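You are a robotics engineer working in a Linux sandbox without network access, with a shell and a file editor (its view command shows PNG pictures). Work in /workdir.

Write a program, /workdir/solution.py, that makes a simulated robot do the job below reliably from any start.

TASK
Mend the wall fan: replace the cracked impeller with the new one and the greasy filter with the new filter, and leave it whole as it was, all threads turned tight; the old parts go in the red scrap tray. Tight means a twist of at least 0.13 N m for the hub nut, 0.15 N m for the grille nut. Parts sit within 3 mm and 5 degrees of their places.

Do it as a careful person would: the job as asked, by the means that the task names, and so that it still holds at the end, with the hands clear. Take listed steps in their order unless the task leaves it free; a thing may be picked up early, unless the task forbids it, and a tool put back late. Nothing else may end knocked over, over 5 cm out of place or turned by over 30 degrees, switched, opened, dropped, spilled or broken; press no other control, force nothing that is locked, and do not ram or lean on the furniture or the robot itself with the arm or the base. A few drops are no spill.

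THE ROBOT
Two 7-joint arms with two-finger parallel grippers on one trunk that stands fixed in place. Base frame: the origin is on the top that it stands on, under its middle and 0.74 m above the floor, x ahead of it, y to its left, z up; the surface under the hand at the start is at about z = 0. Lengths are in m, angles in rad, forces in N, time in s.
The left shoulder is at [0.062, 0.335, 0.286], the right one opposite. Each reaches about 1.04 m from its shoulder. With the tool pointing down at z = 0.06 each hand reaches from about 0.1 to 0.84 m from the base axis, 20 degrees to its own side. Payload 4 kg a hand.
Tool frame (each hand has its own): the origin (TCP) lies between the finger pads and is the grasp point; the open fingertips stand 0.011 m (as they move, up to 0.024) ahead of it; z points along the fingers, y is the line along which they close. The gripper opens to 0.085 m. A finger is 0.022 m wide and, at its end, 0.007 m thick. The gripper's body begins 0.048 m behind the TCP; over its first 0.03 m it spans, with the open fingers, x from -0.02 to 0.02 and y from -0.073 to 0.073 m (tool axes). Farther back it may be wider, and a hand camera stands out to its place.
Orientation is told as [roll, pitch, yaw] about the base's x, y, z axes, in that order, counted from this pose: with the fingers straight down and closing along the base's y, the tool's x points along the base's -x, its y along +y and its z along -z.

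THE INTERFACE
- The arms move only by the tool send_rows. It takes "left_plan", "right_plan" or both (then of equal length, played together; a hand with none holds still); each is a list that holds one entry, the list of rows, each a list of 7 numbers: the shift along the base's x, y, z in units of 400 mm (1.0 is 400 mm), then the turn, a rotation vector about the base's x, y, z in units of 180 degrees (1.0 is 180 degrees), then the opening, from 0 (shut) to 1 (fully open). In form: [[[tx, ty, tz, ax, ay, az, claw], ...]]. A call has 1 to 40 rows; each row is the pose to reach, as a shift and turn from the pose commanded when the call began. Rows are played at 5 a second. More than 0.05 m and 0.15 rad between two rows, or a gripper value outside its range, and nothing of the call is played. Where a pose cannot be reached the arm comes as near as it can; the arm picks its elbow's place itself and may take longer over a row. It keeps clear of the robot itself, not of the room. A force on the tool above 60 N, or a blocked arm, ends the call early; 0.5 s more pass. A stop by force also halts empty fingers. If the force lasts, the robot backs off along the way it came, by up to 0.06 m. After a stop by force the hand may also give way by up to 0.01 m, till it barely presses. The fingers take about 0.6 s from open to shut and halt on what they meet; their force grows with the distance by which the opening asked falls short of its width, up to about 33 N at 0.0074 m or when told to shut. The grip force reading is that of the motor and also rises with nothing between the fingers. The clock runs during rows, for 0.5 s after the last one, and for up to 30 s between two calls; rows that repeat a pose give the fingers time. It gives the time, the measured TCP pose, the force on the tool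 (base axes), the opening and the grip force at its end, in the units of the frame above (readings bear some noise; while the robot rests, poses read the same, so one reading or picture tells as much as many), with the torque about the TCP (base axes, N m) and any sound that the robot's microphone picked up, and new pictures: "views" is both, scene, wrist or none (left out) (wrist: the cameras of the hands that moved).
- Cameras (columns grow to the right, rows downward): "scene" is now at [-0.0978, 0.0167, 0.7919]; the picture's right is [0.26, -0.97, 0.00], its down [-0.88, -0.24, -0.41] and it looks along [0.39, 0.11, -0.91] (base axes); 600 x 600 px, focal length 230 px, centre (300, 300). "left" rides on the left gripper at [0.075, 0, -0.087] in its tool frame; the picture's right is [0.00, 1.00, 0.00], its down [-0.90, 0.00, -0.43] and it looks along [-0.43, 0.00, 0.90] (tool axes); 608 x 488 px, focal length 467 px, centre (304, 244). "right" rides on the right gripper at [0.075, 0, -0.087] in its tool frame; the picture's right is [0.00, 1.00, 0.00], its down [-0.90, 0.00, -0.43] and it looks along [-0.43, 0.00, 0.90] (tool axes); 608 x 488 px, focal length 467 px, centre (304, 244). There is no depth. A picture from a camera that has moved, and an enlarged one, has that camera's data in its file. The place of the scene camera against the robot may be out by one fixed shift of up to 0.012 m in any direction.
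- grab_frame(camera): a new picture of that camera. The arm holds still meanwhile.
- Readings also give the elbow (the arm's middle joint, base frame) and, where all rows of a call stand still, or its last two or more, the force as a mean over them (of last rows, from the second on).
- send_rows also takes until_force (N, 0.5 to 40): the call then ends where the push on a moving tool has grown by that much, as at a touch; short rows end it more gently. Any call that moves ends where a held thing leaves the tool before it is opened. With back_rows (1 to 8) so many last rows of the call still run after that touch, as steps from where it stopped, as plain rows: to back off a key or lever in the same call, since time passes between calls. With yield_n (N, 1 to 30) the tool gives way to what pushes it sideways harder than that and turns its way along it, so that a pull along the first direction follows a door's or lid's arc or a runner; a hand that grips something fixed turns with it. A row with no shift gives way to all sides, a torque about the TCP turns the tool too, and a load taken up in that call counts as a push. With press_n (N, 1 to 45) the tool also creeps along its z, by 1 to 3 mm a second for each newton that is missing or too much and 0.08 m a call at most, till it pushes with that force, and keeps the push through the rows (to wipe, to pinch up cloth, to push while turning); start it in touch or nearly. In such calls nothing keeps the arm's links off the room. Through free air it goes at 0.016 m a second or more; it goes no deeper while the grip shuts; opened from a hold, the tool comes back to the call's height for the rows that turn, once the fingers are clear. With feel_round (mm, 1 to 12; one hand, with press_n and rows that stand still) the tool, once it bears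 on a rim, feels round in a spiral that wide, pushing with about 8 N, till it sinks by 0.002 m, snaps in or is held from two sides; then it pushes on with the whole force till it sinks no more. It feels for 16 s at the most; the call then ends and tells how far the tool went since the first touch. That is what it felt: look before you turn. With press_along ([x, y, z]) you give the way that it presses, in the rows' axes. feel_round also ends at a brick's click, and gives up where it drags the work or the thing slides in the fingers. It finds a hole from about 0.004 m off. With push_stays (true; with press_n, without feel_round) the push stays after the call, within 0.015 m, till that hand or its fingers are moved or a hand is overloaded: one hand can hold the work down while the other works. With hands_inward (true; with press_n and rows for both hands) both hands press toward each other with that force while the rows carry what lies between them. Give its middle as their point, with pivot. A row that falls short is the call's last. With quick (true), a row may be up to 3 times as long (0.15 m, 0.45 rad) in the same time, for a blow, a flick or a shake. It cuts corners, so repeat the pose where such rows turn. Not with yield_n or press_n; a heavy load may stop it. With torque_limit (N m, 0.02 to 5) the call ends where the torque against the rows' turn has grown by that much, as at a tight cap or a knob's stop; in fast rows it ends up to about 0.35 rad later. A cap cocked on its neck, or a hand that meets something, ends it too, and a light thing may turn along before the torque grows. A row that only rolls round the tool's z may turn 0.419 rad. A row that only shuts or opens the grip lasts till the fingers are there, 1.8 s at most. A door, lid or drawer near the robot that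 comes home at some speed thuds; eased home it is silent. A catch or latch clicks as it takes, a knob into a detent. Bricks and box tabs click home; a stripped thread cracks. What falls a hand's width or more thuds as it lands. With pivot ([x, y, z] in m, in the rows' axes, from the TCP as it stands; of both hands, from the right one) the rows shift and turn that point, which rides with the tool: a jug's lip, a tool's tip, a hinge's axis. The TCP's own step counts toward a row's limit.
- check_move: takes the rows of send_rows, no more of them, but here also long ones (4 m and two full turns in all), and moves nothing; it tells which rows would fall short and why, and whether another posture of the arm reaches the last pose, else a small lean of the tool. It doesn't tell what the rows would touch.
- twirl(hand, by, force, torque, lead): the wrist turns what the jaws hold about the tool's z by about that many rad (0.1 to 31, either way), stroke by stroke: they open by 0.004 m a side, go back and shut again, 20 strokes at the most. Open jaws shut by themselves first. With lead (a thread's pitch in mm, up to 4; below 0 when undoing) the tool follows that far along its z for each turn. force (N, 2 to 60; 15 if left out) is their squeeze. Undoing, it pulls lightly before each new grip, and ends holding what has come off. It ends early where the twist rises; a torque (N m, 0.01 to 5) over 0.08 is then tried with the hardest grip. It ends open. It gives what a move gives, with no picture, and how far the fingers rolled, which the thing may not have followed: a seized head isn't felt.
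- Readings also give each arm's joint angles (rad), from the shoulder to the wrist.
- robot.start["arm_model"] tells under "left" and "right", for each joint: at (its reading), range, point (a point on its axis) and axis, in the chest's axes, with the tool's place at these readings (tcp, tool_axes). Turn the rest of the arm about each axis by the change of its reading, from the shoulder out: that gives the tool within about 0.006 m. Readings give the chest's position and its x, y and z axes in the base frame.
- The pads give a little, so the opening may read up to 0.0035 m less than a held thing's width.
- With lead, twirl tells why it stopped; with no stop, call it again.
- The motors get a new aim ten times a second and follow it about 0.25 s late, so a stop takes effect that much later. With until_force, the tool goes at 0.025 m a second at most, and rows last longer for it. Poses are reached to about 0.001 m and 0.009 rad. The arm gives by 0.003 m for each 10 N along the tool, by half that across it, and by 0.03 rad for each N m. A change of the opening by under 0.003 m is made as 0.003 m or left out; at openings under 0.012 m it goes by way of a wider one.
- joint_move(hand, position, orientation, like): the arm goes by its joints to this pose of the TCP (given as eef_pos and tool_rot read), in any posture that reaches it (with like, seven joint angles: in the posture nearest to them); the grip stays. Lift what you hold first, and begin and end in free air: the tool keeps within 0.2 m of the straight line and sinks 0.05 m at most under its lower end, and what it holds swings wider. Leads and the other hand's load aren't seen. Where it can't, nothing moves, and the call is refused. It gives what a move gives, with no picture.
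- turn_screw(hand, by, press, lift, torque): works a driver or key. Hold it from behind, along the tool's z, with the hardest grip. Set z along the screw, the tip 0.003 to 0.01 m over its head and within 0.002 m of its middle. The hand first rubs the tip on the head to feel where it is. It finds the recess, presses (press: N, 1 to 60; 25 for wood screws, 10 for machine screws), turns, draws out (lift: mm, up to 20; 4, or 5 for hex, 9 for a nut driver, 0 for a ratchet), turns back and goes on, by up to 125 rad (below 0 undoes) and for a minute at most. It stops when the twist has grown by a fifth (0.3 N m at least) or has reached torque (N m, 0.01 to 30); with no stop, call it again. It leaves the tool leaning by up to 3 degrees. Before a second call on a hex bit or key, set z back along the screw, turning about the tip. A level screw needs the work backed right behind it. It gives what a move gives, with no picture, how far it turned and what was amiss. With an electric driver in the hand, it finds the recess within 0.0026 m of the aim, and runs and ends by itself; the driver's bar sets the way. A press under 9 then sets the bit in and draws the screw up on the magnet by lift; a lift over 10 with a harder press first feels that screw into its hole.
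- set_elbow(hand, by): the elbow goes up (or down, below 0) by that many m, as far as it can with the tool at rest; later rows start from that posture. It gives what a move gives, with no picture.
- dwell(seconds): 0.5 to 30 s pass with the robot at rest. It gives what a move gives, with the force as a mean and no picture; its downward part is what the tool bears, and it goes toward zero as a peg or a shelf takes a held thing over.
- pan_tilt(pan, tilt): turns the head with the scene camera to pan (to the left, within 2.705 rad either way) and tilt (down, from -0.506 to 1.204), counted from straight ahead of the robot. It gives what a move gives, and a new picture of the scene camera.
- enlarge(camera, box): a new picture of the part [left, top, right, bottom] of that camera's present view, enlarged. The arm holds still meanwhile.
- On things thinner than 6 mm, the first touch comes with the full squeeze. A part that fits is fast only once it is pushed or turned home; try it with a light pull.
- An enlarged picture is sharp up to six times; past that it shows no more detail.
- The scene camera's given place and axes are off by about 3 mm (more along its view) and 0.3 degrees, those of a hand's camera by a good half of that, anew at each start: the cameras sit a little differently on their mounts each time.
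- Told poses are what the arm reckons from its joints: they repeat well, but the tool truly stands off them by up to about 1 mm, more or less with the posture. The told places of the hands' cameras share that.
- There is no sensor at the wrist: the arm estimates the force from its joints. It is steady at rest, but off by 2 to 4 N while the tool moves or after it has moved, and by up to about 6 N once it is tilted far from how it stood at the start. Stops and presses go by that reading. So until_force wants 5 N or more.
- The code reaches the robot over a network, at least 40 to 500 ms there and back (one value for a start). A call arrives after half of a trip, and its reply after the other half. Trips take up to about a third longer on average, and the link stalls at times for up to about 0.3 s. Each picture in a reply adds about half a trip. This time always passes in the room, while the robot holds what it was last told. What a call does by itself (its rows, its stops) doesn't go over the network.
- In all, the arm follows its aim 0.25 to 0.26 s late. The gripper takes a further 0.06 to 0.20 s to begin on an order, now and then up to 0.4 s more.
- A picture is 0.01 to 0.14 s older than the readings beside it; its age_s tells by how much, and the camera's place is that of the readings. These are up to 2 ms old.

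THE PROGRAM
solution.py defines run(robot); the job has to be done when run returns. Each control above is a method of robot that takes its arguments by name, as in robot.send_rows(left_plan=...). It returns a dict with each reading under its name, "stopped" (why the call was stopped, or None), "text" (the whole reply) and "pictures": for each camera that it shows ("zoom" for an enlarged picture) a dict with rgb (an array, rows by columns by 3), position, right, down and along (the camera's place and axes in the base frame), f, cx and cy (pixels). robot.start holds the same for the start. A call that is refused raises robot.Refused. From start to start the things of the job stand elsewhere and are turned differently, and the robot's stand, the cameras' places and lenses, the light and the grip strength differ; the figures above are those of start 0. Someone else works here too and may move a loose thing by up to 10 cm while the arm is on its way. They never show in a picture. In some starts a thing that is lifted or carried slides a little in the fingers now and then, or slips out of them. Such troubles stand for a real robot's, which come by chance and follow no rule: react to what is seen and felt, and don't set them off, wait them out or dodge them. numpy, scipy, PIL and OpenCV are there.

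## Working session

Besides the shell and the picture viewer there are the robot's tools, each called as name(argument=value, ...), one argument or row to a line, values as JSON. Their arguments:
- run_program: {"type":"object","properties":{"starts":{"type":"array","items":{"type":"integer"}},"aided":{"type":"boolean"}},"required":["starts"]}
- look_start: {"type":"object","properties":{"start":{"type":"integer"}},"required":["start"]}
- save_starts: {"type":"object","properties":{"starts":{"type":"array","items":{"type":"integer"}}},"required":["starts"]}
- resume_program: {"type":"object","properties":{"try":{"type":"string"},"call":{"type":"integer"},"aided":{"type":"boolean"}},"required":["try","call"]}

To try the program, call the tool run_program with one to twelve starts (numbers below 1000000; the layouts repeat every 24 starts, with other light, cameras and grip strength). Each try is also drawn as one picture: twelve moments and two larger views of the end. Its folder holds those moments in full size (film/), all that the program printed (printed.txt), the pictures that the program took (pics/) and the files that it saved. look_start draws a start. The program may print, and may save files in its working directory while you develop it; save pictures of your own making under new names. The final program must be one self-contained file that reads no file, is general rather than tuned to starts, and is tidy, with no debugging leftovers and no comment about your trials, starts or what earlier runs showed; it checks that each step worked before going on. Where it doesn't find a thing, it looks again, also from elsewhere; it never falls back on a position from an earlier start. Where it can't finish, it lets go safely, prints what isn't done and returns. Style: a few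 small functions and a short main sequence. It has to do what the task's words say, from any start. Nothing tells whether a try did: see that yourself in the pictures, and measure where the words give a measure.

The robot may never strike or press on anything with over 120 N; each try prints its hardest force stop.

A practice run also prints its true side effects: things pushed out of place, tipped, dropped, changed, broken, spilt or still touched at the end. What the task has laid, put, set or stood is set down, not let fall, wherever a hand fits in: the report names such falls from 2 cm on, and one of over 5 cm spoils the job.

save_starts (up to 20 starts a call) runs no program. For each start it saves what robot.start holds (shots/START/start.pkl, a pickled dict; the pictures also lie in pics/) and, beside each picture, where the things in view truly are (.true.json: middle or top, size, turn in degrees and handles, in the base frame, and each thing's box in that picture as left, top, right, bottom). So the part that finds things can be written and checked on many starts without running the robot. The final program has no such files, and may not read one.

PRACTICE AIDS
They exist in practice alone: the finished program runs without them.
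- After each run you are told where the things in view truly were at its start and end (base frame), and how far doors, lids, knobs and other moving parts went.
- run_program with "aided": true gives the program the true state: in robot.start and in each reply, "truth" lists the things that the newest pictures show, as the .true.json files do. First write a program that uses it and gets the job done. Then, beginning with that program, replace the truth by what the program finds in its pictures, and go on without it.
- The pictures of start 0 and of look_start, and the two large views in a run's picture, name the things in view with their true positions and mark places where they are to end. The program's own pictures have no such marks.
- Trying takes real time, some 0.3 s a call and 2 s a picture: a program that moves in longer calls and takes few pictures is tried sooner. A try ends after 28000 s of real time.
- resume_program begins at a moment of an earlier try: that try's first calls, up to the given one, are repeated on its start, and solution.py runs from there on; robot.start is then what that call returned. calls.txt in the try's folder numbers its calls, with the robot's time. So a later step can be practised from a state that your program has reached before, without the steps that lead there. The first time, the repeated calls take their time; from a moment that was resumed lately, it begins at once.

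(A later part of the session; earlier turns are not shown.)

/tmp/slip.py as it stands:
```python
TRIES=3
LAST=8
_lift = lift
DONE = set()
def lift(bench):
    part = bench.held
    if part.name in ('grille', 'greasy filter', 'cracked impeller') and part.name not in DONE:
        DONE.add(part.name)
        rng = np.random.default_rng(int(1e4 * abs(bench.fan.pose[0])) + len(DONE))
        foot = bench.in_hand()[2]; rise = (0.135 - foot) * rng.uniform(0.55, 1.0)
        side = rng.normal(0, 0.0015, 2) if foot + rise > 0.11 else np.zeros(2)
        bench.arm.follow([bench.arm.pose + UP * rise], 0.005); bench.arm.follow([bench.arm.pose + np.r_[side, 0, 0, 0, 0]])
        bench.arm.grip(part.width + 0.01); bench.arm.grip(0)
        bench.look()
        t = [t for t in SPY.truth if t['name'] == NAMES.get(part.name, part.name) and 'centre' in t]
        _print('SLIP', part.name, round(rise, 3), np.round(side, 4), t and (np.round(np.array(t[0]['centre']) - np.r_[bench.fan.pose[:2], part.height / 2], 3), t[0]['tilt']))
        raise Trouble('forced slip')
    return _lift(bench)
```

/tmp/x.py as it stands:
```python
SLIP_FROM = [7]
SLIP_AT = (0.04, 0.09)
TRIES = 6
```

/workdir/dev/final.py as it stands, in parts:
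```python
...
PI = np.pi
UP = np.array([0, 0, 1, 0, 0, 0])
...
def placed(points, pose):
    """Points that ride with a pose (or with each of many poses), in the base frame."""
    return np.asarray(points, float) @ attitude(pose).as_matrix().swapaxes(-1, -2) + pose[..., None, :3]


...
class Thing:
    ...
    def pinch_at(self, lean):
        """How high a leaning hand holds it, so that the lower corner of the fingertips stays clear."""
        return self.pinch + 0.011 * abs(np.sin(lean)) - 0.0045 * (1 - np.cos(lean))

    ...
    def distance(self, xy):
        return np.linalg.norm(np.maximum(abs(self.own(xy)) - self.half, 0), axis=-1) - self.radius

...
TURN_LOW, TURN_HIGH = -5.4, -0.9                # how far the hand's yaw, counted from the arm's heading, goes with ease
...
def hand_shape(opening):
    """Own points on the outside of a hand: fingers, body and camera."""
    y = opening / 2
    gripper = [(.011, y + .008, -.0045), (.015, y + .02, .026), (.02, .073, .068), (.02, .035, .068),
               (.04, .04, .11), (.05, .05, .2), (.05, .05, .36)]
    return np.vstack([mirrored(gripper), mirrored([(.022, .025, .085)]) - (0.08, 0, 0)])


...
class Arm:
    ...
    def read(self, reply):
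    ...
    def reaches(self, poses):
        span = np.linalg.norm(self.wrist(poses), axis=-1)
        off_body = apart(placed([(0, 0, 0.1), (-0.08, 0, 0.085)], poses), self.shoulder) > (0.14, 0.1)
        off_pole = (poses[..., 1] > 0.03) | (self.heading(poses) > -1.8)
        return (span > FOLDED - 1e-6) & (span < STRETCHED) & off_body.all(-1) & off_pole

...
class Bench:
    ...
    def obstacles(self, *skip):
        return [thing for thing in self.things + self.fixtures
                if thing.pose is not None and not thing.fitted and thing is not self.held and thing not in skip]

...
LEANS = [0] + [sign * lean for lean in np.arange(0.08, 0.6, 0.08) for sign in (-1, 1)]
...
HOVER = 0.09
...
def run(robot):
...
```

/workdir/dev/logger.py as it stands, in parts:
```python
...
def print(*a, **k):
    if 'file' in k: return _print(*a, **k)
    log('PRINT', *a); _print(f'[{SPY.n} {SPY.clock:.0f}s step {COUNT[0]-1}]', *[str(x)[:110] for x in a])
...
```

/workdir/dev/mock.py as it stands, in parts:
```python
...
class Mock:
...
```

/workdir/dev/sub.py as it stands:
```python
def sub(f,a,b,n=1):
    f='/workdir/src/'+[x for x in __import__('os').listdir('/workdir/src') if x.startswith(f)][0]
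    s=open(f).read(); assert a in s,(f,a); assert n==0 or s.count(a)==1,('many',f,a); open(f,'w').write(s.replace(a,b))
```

```bash
cd /workdir && cat src/h_steps.py dev/mock.py dev/build.sh dev/slip.py
```

```text
# ---------------------------------------------------------------- threads and seats

STROKE = 3.6    # a turn of the hand that leaves the elbow near its place
TIGHT = 0.22    # N m, with a margin over what either nut needs


def on_axis(bench, nut, height, turn):
    """The hand's pose on a nut that stands so far up its thread."""
    return level(nut.pose, nut.seat[1] + np.clip(height, 0, nut.travel) + nut.pinch, bench.arm.heading(nut.pose) + turn)


def stroke(bench, nut, height, by, **how):
    """Wind the open hand back and turn the nut, below 0 to undo it; give why that ended and the nut's new height."""
    arm = bench.arm
    start = on_axis(bench, nut, height, np.sign(by) * STROKE / 2 - PI)
    arm.play([*np.linspace(arm.pose, arm.pose + YAW * (start - arm.pose), 16), start], nut.width + 0.012)
    stopped, rolled = arm.twirl(by=by, lead=np.sign(by) * 1000 * nut.pitch, **how)
    nut.pose = level((start + arm.pose) / 2, *nut.pose[2:4])    # the hand has swung round the thread's axis
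    return stopped, height - np.sign(by) * max(rolled, 1) * nut.pitch / (2 * PI)


def unscrew(bench, nut):
    """Undo a nut and lift it off."""
    approach(bench, nut, lambda: on_axis(bench, nut, nut.pose[2] - nut.seat[1], -PI))
    stopped, height = '', nut.pose[2] - nut.seat[1]
    while 'still held' not in stopped:
        if height > nut.travel + 3 * nut.pitch:
            raise Trouble(f'the {nut.name} has not come off')
        stopped, height = stroke(bench, nut, height, -STROKE, force=20)
    take_hold(bench, nut)
    lift(bench)
    bench.arm.straighten()


def start_thread(bench, nut):
    """Turn the held nut, which stands on the tip of its thread, as far as the wrist goes; give its height."""
    arm, start = bench.arm, bench.in_hand()
    turn = (TURN_LOW - TURN_HIGH) * (YAW + UP * nut.pitch / (2 * PI))
    arm.follow([carried(arm.pose, start, start + share * turn) for share in np.linspace(0, 1, 20)])
    nut.pose, bench.held = bench.seat_of(nut), None
    bench.set_fitted(nut, True)
    arm.grip(nut.width + 0.012)
    return nut.travel + turn[2]


def tighten(bench, nut, height):
    """Turn the nut down until it takes the torque, and takes it again at a new grip."""
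    was_tight = False
    while height > -3 * nut.pitch:
        stopped, height = stroke(bench, nut, height, 2 if was_tight else STROKE, force=15, torque=TIGHT)
        if was_tight and 'torque' in stopped:
            return
        was_tight = 'torque' in stopped
    raise Trouble(f'the {nut.name} has not come tight')


def seats(bench, part):
    seat = bench.seat_of(part) + UP * part.travel
    return [seat, seat + YAW * PI] if part is bench.new_filter else [seat]


def lower_into_seat(bench, part):
    """Line the held part up over its place in the fan and lower it until it sits there."""
    arm = bench.arm
    target, yaw = plan_place(bench, seats(bench, part))
    yaw, flip = arm.heading(target) + TURN_HIGH if part.pitch else yaw, target[3] - bench.fan.pose[3]
    for nudge in [(0, 0), (0, 0), *turned([0.0013, 0], np.arange(4) * PI / 2)]:
        for _ in range(3):
            above = hand_at(bench, seats(bench, part)[0] + YAW * flip, yaw)
            travel(bench, above + UP * (0.14 - target[2]))
            view = bench.look()
            measure_hold(bench, view)
            view.hide(part.hull(bench.in_hand(), 0.002))
            if part.radius and not bench.see(view, bench.fan, bench.fan.pose, 0.11):
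                raise Trouble('the fan is not where it was')
            goal = hand_at(bench, seats(bench, part)[0] + YAW * flip + np.r_[nudge, 0, 0, 0, 0], yaw)
            if apart(goal, arm.pose) < 0.01:
                break
        height = arm.lower(goal, 0.006)
        if -0.004 < height < (0.001 if part in bench.nuts else 0.002):
            return
        arm.follow([arm.pose + UP * (0.125 - bench.in_hand()[2])], 0.01)
    raise Trouble(f'the {part.name} does not go into its place')


def sits_right(bench, part):
    """Look whether a part lies in its place in the fan."""
    view = bench.look()
    bench.see(view, bench.fan, bench.fan.pose, 0.02)
    seat = bench.seat_of(part)
    pose = bench.spot(view, part, seat, 0.008, LOOSE * (0.05, 0.05, 1, 1, 1, 1) if part.pitch else LOOSE)
    within = 0.0018 if part.pitch else 0.0028
    return pose is not None and np.linalg.norm(pose[:3] - seat[:3]) < within and abs(pose[4:]).max() < 0.05


# ---------------------------------------------------------------- the steps

TRIES = 6


def survey(bench):
    """Get both arms out of the head's view and find everything on the table."""
    if bench.other_arm.pose[2] < 0.7:
        bench.other_arm.raise_high()
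    stand_aside(bench)
    things, middle = [bench.fan, bench.leaflet, bench.tray, bench.new_filter, bench.new_impeller], level((0.25, 0.15))
    views = [bench.overview(bench.robot.grab_frame(camera='scene')['pictures']['scene'])]
    for pan in (None, 0.8, -0.2):
        if pan and any(thing.pose is None for thing in things):
            views.append(bench.overview(bench.robot.pan_tilt(pan=pan, tilt=1.2)['pictures']['scene']))
        for thing in things:
            if thing.pose is not None or bench.see(views[-1], thing, middle, 0.65):
                views[-1].hide(thing.hull(thing.pose, 0.002))
    if bench.leaflet.pose is None or bench.fan.pose is None:
        raise Trouble('the fan or the leaflet is not to be seen')
    if bench.table is None:
        bench.note_table(views[0])
    sighted = bench.fan.pose
    find(bench, bench.fan)
    if apart(bench.fan.pose, sighted) < 0.025:
        bench.shift_overview(level(bench.fan.pose - sighted))
    for thing in things:
        if thing.pose is None and not any(bench.see(view, thing, *where) for view, *where in lookouts(bench, middle)):
            raise Trouble(f'the {thing.name} is nowhere to be seen')


def make_room(bench):
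    """If the fan stands too close to the arm to be worked on, move it a little."""
    fan = bench.fan
    for place in work_places(bench):
        if apart(place, fan.pose) == 0 and place[3] == fan.pose[3]:
            return
        if plan_grip(bench, fan, [place]) is not None:
            pick(bench, fan, lambda: [place])
            bench.home = fan.pose * (1, 1, 0, 1, 0, 0) if bench.home is None else bench.home
            return set_down(bench, [place])
    raise Trouble('there is no room to work on the fan')


def calibrate(bench):
    """Look at the fan from all sides to learn how the hand's camera sits on its mount."""
    views, poses = [], []
    for turn, z in ((-1.1, 0.21), (-2.5, 0.16), (-3.9, 0.21), (-5.3, 0.17)):
        hover(bench, bench.fan.pose, z, turn)
        views.append(bench.look())
        poses.append(bench.spot(views[-1], bench.fan, bench.fan.pose, 0.03, LOOSE))
        if poses[-1] is None or apart(poses[-1], poses[0]) > 0.012:
            find(bench, bench.fan)
            raise Trouble('the fan is not where it was')
    bench.mount, pose = find_mount(views, bench.fan.outline, poses)
    bench.set_pose(bench.fan, pose)


def take_off(bench, part):
    """Take a part off the fan and stand it on the table."""
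    def spots():
        return free_spots(bench, part, bench.fan.pose)
    if part.fitted and part.pitch:
        unscrew(bench, part)
    else:
        pick(bench, part, spots)
    set_down(bench, spots())
    set_upright(bench, part)


def scrap(bench, part):
    """Take an old part out of the fan and lay it in the tray."""
    tray = bench.tray

    def spots():
        ends = [tray.pose[:2] + turned([x, y], tray.pose[3]) for y in (0, -0.01, 0.01)[:3 if part.radius else 1] for x in (-0.064, 0.064)]
        return [level(end, 0.004, tray.pose[3] + k * PI / 2) for end in ends for k in range(1 if part.radius else 4)
                if all(other.distance(end) > 0.055 for other in bench.obstacles(part, tray))]
    hover(bench, tray.pose, 0.24)
    find(bench, tray)
    pick(bench, part, spots)
    set_down(bench, spots())
    hover(bench, tray.pose, 0.24)
    find(bench, tray)
    if not tray.holds(placed(part.footprint(), part.pose), 0.002).all():
        raise Trouble(f'the {part.name} is not in the tray')


def fetch(bench, part):
    """Take up a part with the hand upright; if it lies badly for that, first move it to a better place."""
    def targets():
        return [] if part.lie or abs(part.pose[4:]).max() > 0.1 else seats(bench, part)
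    for _ in range(3):
        set_upright(bench, part)
        if plan_grip(bench, part, targets(), [0]) is not None:
            return pick(bench, part, targets, [0])
        pick(bench, part, lambda: free_spots(bench, part, bench.fan.pose))
        set_down(bench, free_spots(bench, part, bench.fan.pose))
    raise Trouble(f'there is no way to grip the {part.name}')


def put_on(bench, part):
    """Put a part in its place in the fan; a nut is turned tight."""
    if part.fitted:
        take_off(bench, part)
    if not part.radius:
        hover(bench, bench.fan.pose, 0.2)
        find(bench, bench.fan)
    fetch(bench, part)
    lower_into_seat(bench, part)
    if part.pitch:
        tighten(bench, part, start_thread(bench, part))
        bench.arm.follow([bench.arm.pose + UP * 0.05], 0.02)
        bench.arm.straighten()
    else:
        release(bench)
        bench.set_fitted(part, True)
    if not sits_right(bench, part):
        raise Trouble(f'the {part.name} does not sit right')


def put_back(bench):
    """Stand the fan where it stood."""
    def at_home():
        return apart(fan.pose, home) < 0.02 and abs(fan.pose[3] - home[3]) < 0.2
    fan, home = bench.fan, bench.home
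    if home is not None:
        hover(bench, fan.pose, 0.2)
        find(bench, fan)
        if not at_home():
            pick(bench, fan, lambda: [home])
            set_down(bench, [home])
        if not at_home():
            raise Trouble('the fan is not back in its place')


def persist(bench, step, *parts):
    """Do a step, if need be several times, each time with the hand free; tell whether it worked."""
    for _ in range(TRIES):
        try:
            if bench.troubled:
                let_go(bench)
            step(bench, *parts)
            bench.troubled = False
            return True
        except (Trouble, bench.robot.Refused) as trouble:
            print(f'Trouble: {trouble}')
            bench.troubled = True
    return False


def run(robot):
    bench = Bench(robot)
    steps = [('find the things', survey),
             ('make room to work', make_room),
             ('set up the camera', calibrate),
             ('take off the first grille nut', take_off, bench.nuts[0]),
             ('take off the second grille nut', take_off, bench.nuts[1]),
             ('take off the grille', take_off, bench.grille),
             ('scrap the greasy filter', scrap, bench.old_filter),
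             ('take off the hub nut', take_off, bench.hub_nut),
             ('scrap the cracked impeller', scrap, bench.old_impeller),
             ('fit the new impeller', put_on, bench.new_impeller),
             ('tighten the hub nut', put_on, bench.hub_nut),
             ('fit the new filter', put_on, bench.new_filter),
             ('fit the grille', put_on, bench.grille),
             ('tighten the first grille nut', put_on, bench.nuts[0]),
             ('tighten the second grille nut', put_on, bench.nuts[1]),
             ('put the fan back', put_back)]
    while steps and persist(bench, *steps[0][1:]):
        steps.pop(0)
    persist(bench, stand_aside)
    print('Not done: ' + '; '.join(step[0] for step in steps) if steps else 'The fan is mended.')
"""Kinematic mock: perception is replaced by truth, contact by ideal heights."""
import sys,pickle,json,time,os
os.makedirs('/tmp/mock',exist_ok=True); 
src=open('/workdir/dev/final.py').read(); exec(src)
def truth(s):
    T={}
    for f in ('scene','left','right'):
        for t in json.load(open(f'/workdir/shots/{s}/pics/000_{f}.true.json'))['things']:
            if 'centre' in t: T[t['name']]=t
    return T
class Refused(Exception): pass
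class Mock:
    Refused=Refused
    def __init__(m,s):
        m.start=pickle.load(open(f'/workdir/shots/{s}/start.pkl','rb')); m.s=s; m.T=truth(s); m.n=0; m.t=0; m.rep=dict(m.start); m.trace=[]
        m.yaw={}
    def send_rows(m,**kw):
        side='left' if 'left_plan' in kw else 'right'; rows=np.array(kw[side+'_plan'][0]); arm=B.arm if side=='left' else B.other_arm
        assert 1<=len(rows)<=40 and (rows[:,6]>=0).all() and (rows[:,6]<=1).all(), rows
        p0=placed(TCP,arm.pose)[0]; R0=attitude(arm.pose); lp,lR,yaw=p0,R0,arm.pose[3]
        for r in rows:
            p=p0+r[:3]*0.4; R=Rotation.from_rotvec(r[3:6]*PI)*R0; d=(lR.inv()*R).as_rotvec()
            if np.linalg.norm(p-lp)>0.05 or np.linalg.norm(d)>(0.419 if np.linalg.norm(d[:2])<0.01 else 0.15): raise AssertionError(('row too long',p-lp,d))
            e=R.as_euler('ZYX'); yaw+=wrap(e[0]-yaw); lp,lR=p,R
            pose=np.r_[p,yaw,e[1:]]; pose[:3]=placed(np.negative(TCP),pose)[0]
            if side=='left':
                sp=np.linalg.norm(arm.wrist(pose)); rel=yaw-arm.heading(pose)
                if not(0.2435<sp<0.735 and -6.0<rel<-0.3) and B.table is not None: print('  UNREACHABLE',round(sp,3),round(rel,2),np.round(pose,3))
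                m.trace.append(pose)
            if 'until_force' in kw and B.held and kw['until_force']<10:
                h=carried(B.hold[0],B.hold[1],pose); floor=(B.held.seat[1]+B.held.travel if B.held.seat and B.fan.holds(h) else 0.004 if B.tray.holds(h) else 0)
                if h[2]<floor-0.0005: stop='touch'; break
            stop=None
        m.n+=1; m.t+=len(rows)*0.2+0.8
        w=rows[-1,6]*0.085
        if side=='left':
            near=[t for t in B.things if t.pinch and t.pose is not None and (t is B.held or np.linalg.norm(t.pose[:3]+[0,0,t.pinch]-pose[:3])<0.016)]
            if near: w=max(w,min(near,key=lambda t:(t is not B.held,abs(t.pose[2]+t.pinch-pose[2]))).width-0.001)
        rep={**m.rep,'stopped':stop,side+'_eef_pos':list(p),side+'_tool_rot':list(e[::-1]),side+'_width':w,'text':''}
        q=list(rep[side+'_joint angles']); q[2]=0; q[6]=(yaw-arm.heading(pose)+PI)*(1 if side=='right' else -1); rep[side+'_joint angles']=q
        rep[side+'_elbow']=[0,0.46,0.68] if side=='left' else rep['right_elbow']
        m.rep=rep; return rep
    def joint_move(m,hand,position,orientation,like):
        m.n+=1; m.t+=2.5; q=list(m.rep['left_joint angles']); q[6]=like[6]
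        m.rep={**m.rep,'stopped':None,'left_eef_pos':position,'left_tool_rot':orientation,'left_joint angles':q}; return m.rep
    def twirl(m,**kw):
        m.n+=1; m.t+=15
        return {**m.rep,"stopped":"still held" if kw["by"]<0 else "torque","fingers rolled":0.1}
    def grab_frame(m,camera):
        m.n+=1; m.t+=0.3
        p=f'/workdir/runs/017_start{m.s}/log.pkl'
        pic=pickle.load(open(p,'rb'))[0]['pics']['scene'] if camera=='scene' and os.path.exists(p) else m.start['pictures'][camera]
        return {'pictures':{camera:pic}}
NAMES={'fan':'fan housing','grille':'fan grille','scrap tray':'red scrap tray'}
def spot(b,view,thing,near,radius,play=None):
    if thing.pose is not None: return thing.pose.copy()
    t=R.T.get(NAMES.get(thing.name,thing.name))
    if t is None: print('no truth',thing.name); return None
    return level(t['centre'],0,np.radians(t['yaw']+90*(thing.name=='leaflet')))
Bench.best_fit=lambda *a:(spot(*a),1)
Bench.look=lambda b:(setattr(R,'n',R.n+1),type('V',(),{'hide':lambda *a:None})())[1]
measure_hold=lambda *a:None
find_mount=lambda v,o,p:(np.zeros(6)+1e-9,p[0])
_init=Bench.__init__
def init(b,r):
    global B; B=b; _init(b,r)
Bench.__init__=init
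_p=persist
def persist(b,step,*parts):
    n,t,c=R.n,R.t,time.time(); r=_p(b,step,*parts)
    if V: print(f'   {step.__name__} {[p.name for p in parts]} calls {R.n-n} t {R.t-t:.0f} cpu {time.time()-c:.1f}',[np.round(p.pose,3) for p in parts] or np.round(b.fan.pose,3))
    return r
V='-v' in sys.argv
for s in [int(a) for a in sys.argv[1:] if a!='-v']:
    R=Mock(s); t0=time.time(); print('start',s,end=' ',flush=True); run(R); print('   calls',R.n,'t',round(R.t),'cpu',round(time.time()-t0),'moved',B.home is not None and np.round(B.home,2))
    if os.environ.get('DRAW'):
        im=np.full((520,520,3),255,np.uint8); P=lambda xy:np.round(np.c_[260-(xy[:,1]-0.2)*330,400-xy[:,0]*330]).astype('i4')
        for t in [B.table]+B.things+B.fixtures:
            if t is None or t.pose is None or t.name=='wall': continue
            c=np.vstack([ring(t.radius+1e-4)+o for o in box(*t.half)]); c=cv2.convexHull(P(placed(np.c_[c,np.zeros(len(c))],t.pose)))
            cv2.polylines(im,[c],True,{'scrap tray':(0,0,255),'fan':(0,120,0),'table':(0,150,200),'leaflet':(200,0,200)}.get(t.name,(0,0,0)),1)
        if B.table is not None:
            g=table_grid(B,0.02,[0]); 
            for q,r in zip(P(g),B.room_at(B.hub_nut,g)): cv2.circle(im,tuple(map(int,q)),1,(0,200,0) if r>0.02 else (200,200,200) if r>-1 else (0,0,255),-1)
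        if R.trace and os.environ['DRAW']=='2': cv2.polylines(im,[P(np.array(R.trace))],False,(255,150,0),1)
        cv2.putText(im,str(s),(10,30),0,1,(0,0,0)); IMS=globals().get('IMS',[])+[im]
if os.environ.get('DRAW'):
    while len(IMS)%3: IMS.append(IMS[0]*0)
    cv2.imwrite('/tmp/a.png',np.vstack([np.hstack(IMS[i:i+3]) for i in range(0,len(IMS),3)]))
#!/bin/bash
cd /workdir; cat src/[a-h]_*.py > dev/final.py
if [ "$1" = final ]; then cp dev/final.py solution.py; else cat dev/final.py dev/logger.py "$@" > solution.py; fi
# forced slips: one per step from SLIP_FROM on, at a random distance from the lift-off
TRIES = 4
SLIP = dict(origin=None, dist=None, done=set(), rng=None)
_lift0, _play0 = lift, Arm.play
def lift(bench):
    s = SLIP
    if s['rng'] is None:
        s['rng'] = np.random.default_rng(); s['first'] = s['rng'].choice(SLIP_FROM)
    k = COUNT[0] - 1; s['origin'] = None
    if k >= s['first'] and k not in s['done'] and bench.held.name != 'fan' and (ONLY is None or bench.held.name in ONLY):
        s['done'].add(k); s['origin'] = bench.arm.pose[:3].copy(); s['part'] = bench.held
        s['dist'] = s['rng'].uniform(*SLIP_AT)
    return _lift0(bench)
def play(self, poses, openings=None, **stops):
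    s, b = SLIP, BENCH
    if s['origin'] is not None and b.held is s['part']:
        far = np.linalg.norm(np.array(poses)[:, :3] - s['origin'], axis=1) > s['dist']
        if far.any():
            k = int(far.argmax()); s['origin'] = None; part = b.held
            poses = np.array(poses)[:k + 2]; op = np.zeros(len(poses)); op[max(k - 1, 0):] = part.width + 0.02
            _play0(self, poses, op, **stops)
            with suppress(Trouble): _play0(self, [self.pose], 0)
            s['at'] = b.in_hand(); s['report'] = part
            raise Trouble('forced slip')
    return _play0(self, poses, openings, **stops)
Arm.play = play
_let_go0 = let_go
def let_go(bench):
    part = SLIP.pop('report', None); res = 'NOT FOUND'
    try:
        r = _let_go0(bench); res = 'found'; return r
    finally:
        if part:
            t = [t for t in SPY.truth or [] if t['name'] == NAMES.get(part.name, part.name) and 'centre' in t]
            t = t and min(t, key=lambda t: apart(np.array(t['centre']), SLIP['at']))
            log('SLIP', part.name, 'from', fm(np.r_[bench.fan.own(SLIP['at']), SLIP['at'][2]]), 'to', t and (fm(np.r_[bench.fan.own(np.array(t['centre'])), t['centre'][2]]), t['tilt']), res, fm(part.pose))
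def print(*a, **k):
    if 'file' in k: return _print(*a, **k)
    log('PRINT', *a)
    if 'forced' not in a[0]: _print(f'[{SPY.n} step {COUNT[0]-1}]', str(a[0])[:60])
SLIP_FROM, ONLY = [3, 5, 7, 9, 11], None

SLIP_AT = (0.02, 0.14)
```

```bash
cd /workdir && sed 's#/workdir/dev/final.py#/workdir/keep/v2.py#' dev/mock.py > /tmp/mock_v2.py && sed -i 's/Bench.best_fit=lambda \*a:(spot(\*a),1)/Bench.best_fit=lambda *a:(spot(*a[:5]),1); Bench.spot=lambda *a:spot(*a[:5])/' /tmp/mock_v2.py && sed -i 's/Bench.best_fit=lambda \*a:(spot(\*a),1)/Bench.best_fit=lambda *a:(spot(*a[:5]),1)/' dev/mock.py && (python3 /tmp/mock_v2.py 15 -v; python3 dev/mock.py 15 -v) 2>&1 | cut -c1-200 | tail -60
```

```text
start 15    survey [] calls 6 t 10 cpu 0.2 [ 0.301  0.288  0.    -1.658  0.     0.   ]
   make_room [] calls 18 t 25 cpu 0.9 [ 0.315  0.275 -0.002 -1.658  0.     0.   ]
   calibrate [] calls 9 t 17 cpu 0.5 [ 0.315  0.275 -0.002 -1.658  0.     0.   ]
   take_off ['grille nut'] calls 18 t 44 cpu 0.4 [array([ 2.200e-01,  7.500e-02, -2.000e-03, -2.545e+00,  0.000e+00,
        0.000e+00])]
   take_off ['grille nut'] calls 18 t 43 cpu 0.4 [array([ 2.800e-01, -4.500e-02, -2.000e-03, -2.026e+00,  0.000e+00,
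        0.000e+00])]
   take_off ['grille'] calls 16 t 27 cpu 0.9 [array([ 0.32 ,  0.535, -0.002,  0.79 ,  0.   ,  0.   ])]
   scrap ['greasy filter'] calls 20 t 33 cpu 1.0 [array([ 0.611,  0.526,  0.002, -0.785,  0.   ,  0.   ])]
   take_off ['hub nut'] calls 18 t 46 cpu 0.4 [array([ 0.46 ,  0.615, -0.002,  0.975,  0.   ,  0.   ])]
   scrap ['cracked impeller'] calls 20 t 31 cpu 0.9 [array([ 0.521,  0.436,  0.002, -0.891,  0.   ,  0.   ])]
   put_on ['new impeller'] calls 17 t 29 cpu 0.4 [array([ 0.315,  0.275,  0.028, -1.658,  0.   ,  0.   ])]
   put_on ['hub nut'] calls 24 t 76 cpu 0.4 [array([ 0.315,  0.275,  0.052, -1.658,  0.   ,  0.   ])]
   put_on ['new filter'] calls 37 t 54 cpu 3.8 [array([ 0.315,  0.275,  0.072, -1.658,  0.   ,  0.   ])]
   put_on ['grille'] calls 19 t 30 cpu 0.6 [array([ 0.315,  0.275,  0.079, -1.658,  0.   ,  0.   ])]
   put_on ['grille nut'] calls 22 t 73 cpu 0.3 [array([ 0.321,  0.349,  0.099, -1.658,  0.   ,  0.   ])]
   put_on ['grille nut'] calls 22 t 75 cpu 0.3 [array([ 0.308,  0.202,  0.099, -1.658,  0.   ,  0.   ])]
   put_back [] calls 2 t 3 cpu 0.1 [ 0.315  0.275 -0.002 -1.658  0.     0.   ]
   stand_aside [] calls 3 t 7 cpu 0.1 [ 0.315  0.275 -0.002 -1.658  0.     0.   ]
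The fan is mended.
   calls 289 t 623 cpu 12 moved [ 0.3   0.29  0.   -1.66  0.    0.  ]
start 15    survey [] calls 6 t 10 cpu 0.1 [ 0.301  0.288  0.    -1.658  0.     0.   ]
   make_room [] calls 18 t 25 cpu 0.9 [ 0.315  0.275 -0.002 -1.658  0.     0.   ]
   calibrate [] calls 9 t 17 cpu 0.5 [ 0.315  0.275 -0.002 -1.658  0.     0.   ]
   take_off ['grille nut'] calls 18 t 44 cpu 0.4 [array([ 2.200e-01,  7.500e-02, -2.000e-03, -2.545e+00,  0.000e+00,
        0.000e+00])]
   take_off ['grille nut'] calls 18 t 43 cpu 0.4 [array([ 2.800e-01, -4.500e-02, -2.000e-03, -2.026e+00,  0.000e+00,
        0.000e+00])]
   take_off ['grille'] calls 16 t 27 cpu 1.0 [array([ 0.32 ,  0.535, -0.002,  0.79 ,  0.   ,  0.   ])]
   scrap ['greasy filter'] calls 20 t 33 cpu 1.0 [array([ 0.611,  0.526,  0.002, -0.785,  0.   ,  0.   ])]
   take_off ['hub nut'] calls 18 t 46 cpu 0.4 [array([ 0.46 ,  0.615, -0.002,  0.975,  0.   ,  0.   ])]
   scrap ['cracked impeller'] calls 20 t 31 cpu 0.9 [array([ 0.521,  0.436,  0.002, -0.891,  0.   ,  0.   ])]
   put_on ['new impeller'] calls 17 t 29 cpu 0.4 [array([ 0.315,  0.275,  0.028, -1.658,  0.   ,  0.   ])]
   put_on ['hub nut'] calls 24 t 76 cpu 0.4 [array([ 0.315,  0.275,  0.052, -1.658,  0.   ,  0.   ])]
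Trouble: there is no way to grip the new filter
Trouble: there is no way to grip the new filter
Trouble: there is no way to grip the new filter
Trouble: there is no way to grip the new filter
Trouble: there is no way to grip the new filter
Trouble: there is no way to grip the new filter
   put_on ['new filter'] calls 29 t 20 cpu 7.0 [array([0.079, 0.143, 0.   , 1.222, 0.   , 0.   ])]
   stand_aside [] calls 5 t 9 cpu 0.2 [ 0.315  0.275 -0.002 -1.658  0.     0.   ]
Not done: fit the new filter; fit the grille; tighten the first grille nut; tighten the second grille nut; put the fan back
   calls 218 t 409 cpu 14 moved [ 0.3   0.29  0.   -1.66  0.    0.  ]
```

```bash
cd /workdir && diff <(sed -n '/^def hand_shape/,/^def finger_shapes/p;/^def hand_for/,/^def best_target/p;/^def plan_grip/,/^def route/p' keep/v2.py) <(sed -n '/^def hand_shape/,/^def finger_shapes/p;/^def hand_for/,/^def best_target/p;/^def plan_grip/,/^def route/p' dev/final.py) | cut -c1-220
cat > /tmp/t15.py <<'EOF'
import sys,re
sys.argv=['x']
src=open('/workdir/dev/mock.py').read().split("V='-v'")[0]
exec(src); V=False
class Stop(Exception): pass
def fetch2(b,part,_f=fetch):
    if part is b.new_filter: raise Stop
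    return _f(b,part)
fetch=fetch2
R=Mock(15)
try: run(R)
except Stop: pass
b=B; part=b.new_filter; arm=b.arm
print(part.pose, arm.shoulder, [(f.name,f.pose[:2],f.half,f.radius) for f in b.fixtures])
for lean,across,skew in product(LEANS,[0,PI],[0,-.25,.25,-.5,.5]):
    heading=arm.heading(part.pose); turn=(part.pose[3]+across+skew-heading)%(2*PI)-2*PI
    h=np.array([[*part.pose[:2],part.pinch_at(lean),heading+turn,lean,0]])
    ok=arm.reaches(h)[0] and arm.reaches(h+UP*HOVER)[0] and TURN_LOW-.55<turn<TURN_HIGH+.55
    if not ok: continue
    sh=hand_shape(part.width+0.02); pts=placed(sh,h)[0]
    d=[(min((t.distance(pts)[k],k) for k in range(len(pts)) if pts[k,2]<t.pose[2]+t.height+0.003) if (pts[:,2]<t.pose[2]+t.height+0.003).any() else (9,0),t.name) for t in b.obstacles(part)]
    (dd,k),nm=min(d)
    print(round(lean,2),round(across,2),skew,'turn',round(turn,2),'clear',round(dd,4),nm,sh[k])
EOF
python3 /tmp/t15.py 2>&1 | tail -60
```

```text
4c4,5
<     gripper = [(.011, y + .008, -.0045), (.015, y + .02, .03), (.02, .073, .068), (.02, .035, .068), (.04, .04, .11), (.05, .05, .2)]
---
>     gripper = [(.011, y + .008, -.0045), (.015, y + .02, .026), (.02, .073, .068), (.02, .035, .068),
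>                (.04, .04, .11), (.05, .05, .2), (.05, .05, .36)]
13c14,18
<     hands = np.array([[*pose[:2], pose[2] + part.pinch + 0.01 * abs(lean), heading + turn, lean, 0] for turn in turns])
---
>     hands = np.array([[*pose[:2], pose[2] + part.pinch_at(lean), heading + turn, lean, 0] for turn in turns])
>     if part.pitch:      # a nut is taken with the edge of the pads, away from what the hand leans away from
>         hands[:, :2] += turned([0.005 * np.sign(lean) + 0.004 * lean, 0], hands[:, 3])
>     if pose[4:].any():
>         hands = np.array([carried(hand, levelled(pose), pose) for hand in hands])
16c21,25
<     fine &= bench.rise_needed(hands, shape, 0.006, *skip) < 0
---
>     fine &= bench.rise_needed(hands, shape, 0.003, *skip) < 0
>     if part.pitch and bench.fan in skip:
>         points = placed(np.vstack([hand_shape(part.width + gap) for gap in (0.013, -0.016)]), hands)
>         rise = np.maximum(bench.relief(points) + 0.001 - points[..., 2], 0).max(1)
>         hands, fine = hands + np.outer(rise, UP), fine & (rise < 0.007)
19c28
<     cost += sum(0.4 * (bench.rise_needed(hands, shape, margin, *skip) > 0) for margin in (0.015, 0.03))
---
>     cost += sum(extra * (bench.rise_needed(hands, shape, margin, *skip) > 0) for margin, extra in CRAMPED)
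27c36
<     A handle may be taken askew if its part lies on the table, where it can turn as the fingers shut.
---
>     A part may be taken askew where it can turn as the fingers shut.
29c38
<     skews = [0] if part.radius or bench.support(part.pose) else [0, -0.25, 0.25, -0.5, 0.5]
---
>     skews = [0] if part.radius or bench.support(part.pose) and not part.pitch else [0, -0.25, 0.25, -0.5, 0.5]
31c40
<     for lean, across, skew in product(leans, [0] if part.radius else [0, PI], skews):
---
>     for lean, across, skew in product(leans, [0] if part.radius else np.arange(0, 2 * PI, PI / 2 if part.pitch else PI), skews):
38a48,63
> 
> 
> def tipping(nut, hand):
>     """The poses of a hand that gives a nut on the table a quarter turn."""
>     return np.array([[*hand[:2], nut.pinch_at(lean), hand[3], lean, 0] for lean in TIPPING])
> 
> 
> def plan_tip(bench, nut, pose):
>     """The hand pose from which to tip a fallen nut at this pose, or None. It leans across the arm, clear of the elbow."""
>     arm, heading = bench.arm, bench.arm.heading(pose)
>     for turn in (-1.7, -4.6, -2.3, -4.0) if nut.radius else [(pose[3] - heading) % (2 * PI) - 2 * PI]:
>         hands = tipping(nut, level(pose, 0, heading + turn))
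>         if 0.7 < abs(turn + PI) < 2.2 and pose[2] < 0.008 and arm.reaches(np.vstack([hands, hands + UP * HOVER])).all():
>             if (bench.rise_needed(hands, hand_shape(0.05), 0.015, nut) < 0).all():
>                 return hands[0]
>     return None
[0.079      0.143      0.         1.22173048 0.         0.        ] [0.0598 0.3354 0.2857] [('arm', array([0.0598, 0.3354]), (0, 0), 0.055), ('arm', array([ 0.0641, -0.3335]), (0, 0), 0.055), ('pole', array([-0.085,  0.   ]), (0.11, 0), 0.036), ('foot of the pole', array([0., 0.]), (0, 0), 0.053), ('wall', array([1.57787414, 1.44083768]), (1, 3), 0), ('wall', array([ 1.3456254, -0.7186974]), (1, 3), 0)]
-0.24 0 0 turn -3.59 clear -0.0109 foot of the pole [-0.102  0.025  0.085]
-0.24 0 -0.25 turn -3.84 clear -0.0159 pole [-0.05 -0.05  0.36]
-0.24 0 0.25 turn -3.34 clear -0.0215 pole [-0.05  0.05  0.36]
-0.24 0 0.5 turn -3.09 clear -0.0111 pole [-0.05  0.05  0.36]
0.24 3.14 0 turn -0.45 clear -0.0019 pole [ 0.05 -0.05  0.36]
0.24 3.14 -0.25 turn -0.7 clear -0.0159 pole [0.05 0.05 0.36]
-0.32 0 0 turn -3.59 clear -0.0269 pole [-0.05  0.05  0.36]
-0.32 0 -0.25 turn -3.84 clear -0.0175 pole [-0.05 -0.05  0.36]
-0.32 0 0.25 turn -3.34 clear -0.024 pole [-0.05  0.05  0.36]
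-0.32 0 -0.5 turn -4.09 clear -0.0353 pole [-0.05 -0.05  0.36]
-0.32 0 0.5 turn -3.09 clear -0.0022 pole [-0.05  0.05  0.2 ]
0.32 3.14 0 turn -0.45 clear -0.0269 pole [ 0.05 -0.05  0.36]
0.32 3.14 -0.25 turn -0.7 clear -0.0175 pole [0.05 0.05 0.36]
0.32 3.14 -0.5 turn -0.95 clear -0.0353 pole [0.05 0.05 0.36]
-0.4 0 0 turn -3.59 clear -0.0211 pole [-0.05  0.05  0.36]
-0.4 0 -0.25 turn -3.84 clear -0.0186 pole [-0.05  0.05  0.36]
-0.4 0 0.25 turn -3.34 clear -0.0114 pole [-0.05  0.05  0.2 ]
-0.4 0 -0.5 turn -4.09 clear -0.0184 pole [-0.05 -0.05  0.36]
-0.4 0 0.5 turn -3.09 clear -0.0094 pole [-0.05  0.05  0.2 ]
0.4 3.14 0 turn -0.45 clear -0.0211 pole [ 0.05 -0.05  0.36]
0.4 3.14 -0.25 turn -0.7 clear -0.0186 pole [ 0.05 -0.05  0.36]
0.4 3.14 -0.5 turn -0.95 clear -0.0184 pole [0.05 0.05 0.36]
-0.48 0 0 turn -3.59 clear -0.0213 foot of the pole [-0.102  0.025  0.085]
-0.48 0 -0.25 turn -3.84 clear -0.0333 pole [-0.05  0.05  0.36]
-0.48 0 0.25 turn -3.34 clear -0.0241 pole [-0.05  0.05  0.2 ]
-0.48 0 -0.5 turn -4.09 clear -0.0209 pole [-0.05 -0.05  0.2 ]
-0.48 0 0.5 turn -3.09 clear -0.0109 pole [-0.05  0.05  0.2 ]
0.48 3.14 0 turn -0.45 clear -0.0044 pole [ 0.05 -0.05  0.2 ]
0.48 3.14 -0.25 turn -0.7 clear -0.0333 pole [ 0.05 -0.05  0.36]
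0.48 3.14 -0.5 turn -0.95 clear -0.0209 pole [0.05 0.05 0.2 ]
-0.56 0 0 turn -3.59 clear -0.0232 foot of the pole [-0.102  0.025  0.085]
-0.56 0 -0.25 turn -3.84 clear -0.022 pole [-0.05 -0.05  0.2 ]
-0.56 0 0.25 turn -3.34 clear -0.0359 pole [-0.05  0.05  0.2 ]
-0.56 0 -0.5 turn -4.09 clear -0.0289 pole [ 0.05 -0.05  0.36]
-0.56 0 0.5 turn -3.09 clear -0.0068 pole [-0.05  0.05  0.2 ]
0.56 3.14 0 turn -0.45 clear -0.0158 pole [-0.05 -0.05  0.36]
0.56 3.14 -0.25 turn -0.7 clear -0.022 pole [0.05 0.05 0.2 ]
0.56 3.14 -0.5 turn -0.95 clear -0.0289 pole [-0.05  0.05  0.36]
```

```bash
cd /workdir && python3 - <<'EOF'
import sys; sys.path.insert(0,'dev')
from sub import sub
sub('d',"(.05, .05, .2), (.05, .05, .36)]","(.05, .05, .2), (.035, .035, .36)]")
sub('d','"""Own points on the outside of a hand: fingers, body and camera."""','"""Own points on the outside of a hand: fingers, body, wrist and camera."""')
EOF
dev/build.sh final; (python3 dev/mock.py 15 16 17 18 19 > /tmp/m1.txt 2>&1 &  python3 dev/mock.py 20 21 22 23 6 > /tmp/m2.txt 2>&1; wait); sleep 15; cat /tmp/m1.txt /tmp/m2.txt | cut -c1-160
```

```text
start 15 The fan is mended.
   calls 289 t 623 cpu 13 moved [ 0.3   0.29  0.   -1.66  0.    0.  ]
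start 16 The fan is mended.
   calls 295 t 635 cpu 9 moved [ 0.17  0.15  0.   -2.09  0.    0.  ]
start 17 The fan is mended.
   calls 301 t 637 cpu 10 moved [ 0.16  0.07  0.   -1.57  0.    0.  ]
start 18 The fan is mended.
   calls 291 t 617 cpu 10 moved [ 0.28  0.37  0.   -2.64  0.    0.  ]
start 19 The fan is mended.
   calls 304 t 624 cpu 14 moved [ 0.3   0.35  0.   -2.29  0.    0.  ]
start 20 The fan is mended.
   calls 293 t 618 cpu 9 moved [ 0.17  0.15  0.   -1.03  0.    0.  ]
start 21 The fan is mended.
   calls 294 t 626 cpu 10 moved [ 0.15  0.17  0.   -1.54  0.    0.  ]
start 22 The fan is mended.
   calls 297 t 634 cpu 13 moved [ 0.06  0.17  0.   -1.47  0.    0.  ]
start 23 The fan is mended.
   calls 299 t 642 cpu 9 moved [ 0.24  0.26  0.   -1.82  0.    0.  ]
start 6 The fan is mended.
   calls 293 t 628 cpu 11 moved [ 0.26  0.21  0.   -2.97  0.    0.  ]
```

```bash
cd /workdir && cat dev/logger.py; echo "TRIES = 6" > /tmp/x.py; dev/build.sh dev/slip.py /tmp/x.py
```

```text
# ================================================================ development logger
import pickle, time, traceback, base64, zlib
LOG = open('log.txt', 'w')
STATE = None
FRAMES = open('frames.pkl', 'wb')
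FIRST = 0
LAST = 99
CALL0 = 0
DEPTH = [0]
def log(*a):
    print(f'[{SPY.n:4d} {SPY.clock:6.1f}]', '  ' * DEPTH[0] + ' '.join(str(x) for x in a), file=LOG, flush=True)
def fm(p, k=1000):
    p = np.asarray(p, float)
    return '(' + ' '.join(f'{v*1000:.1f}' for v in p[:3]) + (' | ' + ' '.join(f'{v:.3f}' for v in p[3:]) if len(p) > 3 else '') + ')'
class Spy:
    def __init__(s, robot):
        s.robot, s.start, s.Refused, s.n, s.clock, s.truth, s.rep = robot, robot.start, robot.Refused, CALL0, robot.start.get('clock', 0), robot.start.get('truth'), robot.start
    def __getattr__(s, name):
        def call(**kw):
            t0 = time.time()
            try: rep = getattr(s.robot, name)(**kw)
            except s.Refused as e:
                log('REFUSED', name, e); raise
            s.n += 1; s.clock = rep.get('clock', s.clock)
            if rep.get('pictures'):
                s.truth = rep.get('truth'); b = BENCH
                pickle.dump(dict(n=s.n, k=s.n - CALL0, cam=list(rep['pictures']), position=[p['position'] for p in rep['pictures'].values()], truth=s.truth, pose=b.arm.pose, width=b.arm.width, mount=b.mount, held=b.held and (b.held.name, b.in_hand()), things=[(t.name, t.pose, t.fitted) for t in b.things]), FRAMES); FRAMES.flush()
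            side = 'right' if 'right_plan' in kw or kw.get('hand') == 'right' else 'left'
            if side + '_eef_pos' in rep and name not in ('grab_frame', 'enlarge'):
                s.rep = rep
                extra = ' | '.join(l[:260] for l in rep['text'].split('\n') if not l.startswith(('left_', 'right_', 'chest', 'head', 'clock', 'left joints', 'right joints', 'truth')))
                what = {k: (len(v[0]) if k.endswith('_plan') else v) for k, v in kw.items() if k not in ('position', 'orientation', 'like', 'hand')}
                log('.', name[:5], ' '.join(f'{k[:5]}={v}' for k, v in what.items()), fm(np.r_[rep[side + '_eef_pos'], rep[side + '_tool_rot'][::-1]]), 'f', rep[side + '_wrist_force'], 'tz', rep[side + '_torque'][2], 'w', rep[side + '_width'], 'el', np.round(rep[side + '_joint angles'], 2), extra)
            return rep
        return call
NAMES = {'fan': 'fan housing', 'grille': 'fan grille', 'scrap tray': 'red scrap tray'}
def versus(thing, pose):
    if pose is None: return 'None'
    ts = [t for t in SPY.truth or [] if t['name'] == NAMES.get(thing.name, thing.name) and 'centre' in t]
    if not ts: return fm(pose)
    t = min(ts, key=lambda t: apart(np.array(t['centre']), pose))
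    half = {'fan': 0.055, 'grille': 0.018, 'scrap tray': 0.0125, 'leaflet': 0.1325}.get(thing.name, thing.height / 2)
    c = placed([(0, 0, half)], pose)[0]
    return f"{fm(pose)} ERR {fm(c - t['centre'])} yaw {np.degrees(wrap(pose[3] - np.radians(t['yaw'] + 90 * (thing.name == 'leaflet')), thing.period or 1e-9)):.1f} tilt {t['tilt']}"
def brief(a):
    return a.name if isinstance(a, Thing) else fm(a) if isinstance(a, np.ndarray) and a.ndim == 1 else f'{a:.4g}' if isinstance(a, float) else str(a) if isinstance(a, (int, str, bool, np.bool_)) or a is None else ''
def traced(f, after=None, quiet=False):
    def g(*a, **k):
        if not quiet: log('>', f.__name__, *[brief(x) for x in a]); DEPTH[0] += 1
        t0 = time.process_time()
        try: r = f(*a, **k)
        except Exception as e:
            if not quiet: log('!', f.__name__, repr(e))
            raise
        finally:
            if not quiet: DEPTH[0] -= 1
        if after: log('<', f.__name__, after(r, *a), f'{time.process_time() - t0:.1f}s')
        return r
    g.__name__ = f.__name__
    return g
SHARES = []
_fit = fit
def fit(*a, **k):
    r = _fit(*a, **k); SHARES.append(round(float(r[1]), 2)); return r
def shares():
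    s = list(SHARES); SHARES.clear(); return s
Bench.see = traced(Bench.see, lambda r, b, v, th, near, rad: f"{th.name} {r} r{rad:.2f} {sorted(shares())[::-1][:4]} {versus(th, th.pose) if r else None}", True)
Bench.spot = traced(Bench.spot, lambda r, b, v, th, near, rad, *a: f'{th.name} z{near[2]:.3f} r{rad:.3f} {shares()} {versus(th, r)}', True)
Bench.spot_fallen = traced(Bench.spot_fallen, lambda r, b, v, th, near, rad, *a: f'{th.name} lie {th.lie} r{rad:.3f} {sorted(shares())[::-1][:6]} {versus(th, r)}', True)
measure_hold = traced(measure_hold, lambda r, b, *a: f'{b.held.name} {shares()} {versus(b.held, b.in_hand())} off {fm(attitude(b.arm.pose).inv().apply(b.in_hand()[:3] - b.arm.pose[:3]))}', True)
find_mount = traced(find_mount, lambda r, *a: f'{fm(r[0])} {versus(BENCH.fan, r[1])}', True)
Arm.lower = traced(Arm.lower, lambda r, a, goal, *x: f'goal {fm(goal)} height {r*1000:.1f}', True)
for _n in TRACE if 'TRACE' in globals() else 'tip_over set_upright travel hover stand_aside find approach take_hold pick lift release set_down let_go unscrew start_thread tighten lower_into_seat fetch'.split():
    if _n in globals(): globals()[_n] = traced(globals()[_n])
sits_right = traced(sits_right, lambda r, *a: r, True)
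_persist = persist
COUNT = [0]
def persist(bench, step, *parts):
    global BENCH
    BENCH = bench; k = COUNT[0]; COUNT[0] += 1
    if k == 0 and STATE: thaw(bench, pickle.loads(zlib.decompress(base64.b64decode(STATE))))
    if k < FIRST or k > LAST: return True
    log('=====', k, step.__name__, *[p.name for p in parts])
    pickle.dump((SPY.n, freeze(bench)), open(f'state{k}.pkl', 'wb'))
    return _persist(bench, step, *parts)
def freeze(b):
    d = {'things': [(t.pose, t.fitted) for t in b.things], 'fixtures': [dict(vars(t)) for t in b.fixtures], 'table': b.table and dict(vars(b.table)),
         'arms': [(a.pose, a.width, a.opening, a.elbow) for a in (b.arm, b.other_arm)],
         'bare': b.bare and {k: v for k, v in vars(b.bare).items() if k != 'image'}}
    d['rest'] = {k: v for k, v in vars(b).items() if v is None and k not in ('table', 'bare') or isinstance(v, (np.ndarray, float, int, bool))}
    return d
def thaw(b, d):
    for t, (pose, fitted) in zip(b.things, d['things']): t.pose, t.fitted = pose, fitted
    b.set_fitted(b.grille, b.grille.fitted)
    b.fixtures = [Thing(**t) for t in d['fixtures']]; b.table = d['table'] and Thing(**d['table'])
    for a, s in zip((b.arm, b.other_arm), d['arms']): a.pose, a.width, a.opening, a.elbow = s[:4]
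    if d['bare']:
        b.bare = View.__new__(View); vars(b.bare).update(d['bare']); b.bare.image = np.zeros(b.bare.clear.shape + (3,), np.float32)
    vars(b).update(d['rest'])
_print = print
def print(*a, **k):
    if 'file' in k: return _print(*a, **k)
    log('PRINT', *a); _print(f'[{SPY.n} {SPY.clock:.0f}s step {COUNT[0]-1}]', *[str(x)[:110] for x in a])
_run = run
def run(robot):
    global SPY
    SPY = Spy(robot)
    if STATE: SPY.start = {**START, **{k: v for k, v in robot.start.items() if k != 'arm_model'}}
    try: _run(SPY)
    except Exception:
        log(traceback.format_exc()); _print(traceback.format_exc()[-600:])
```

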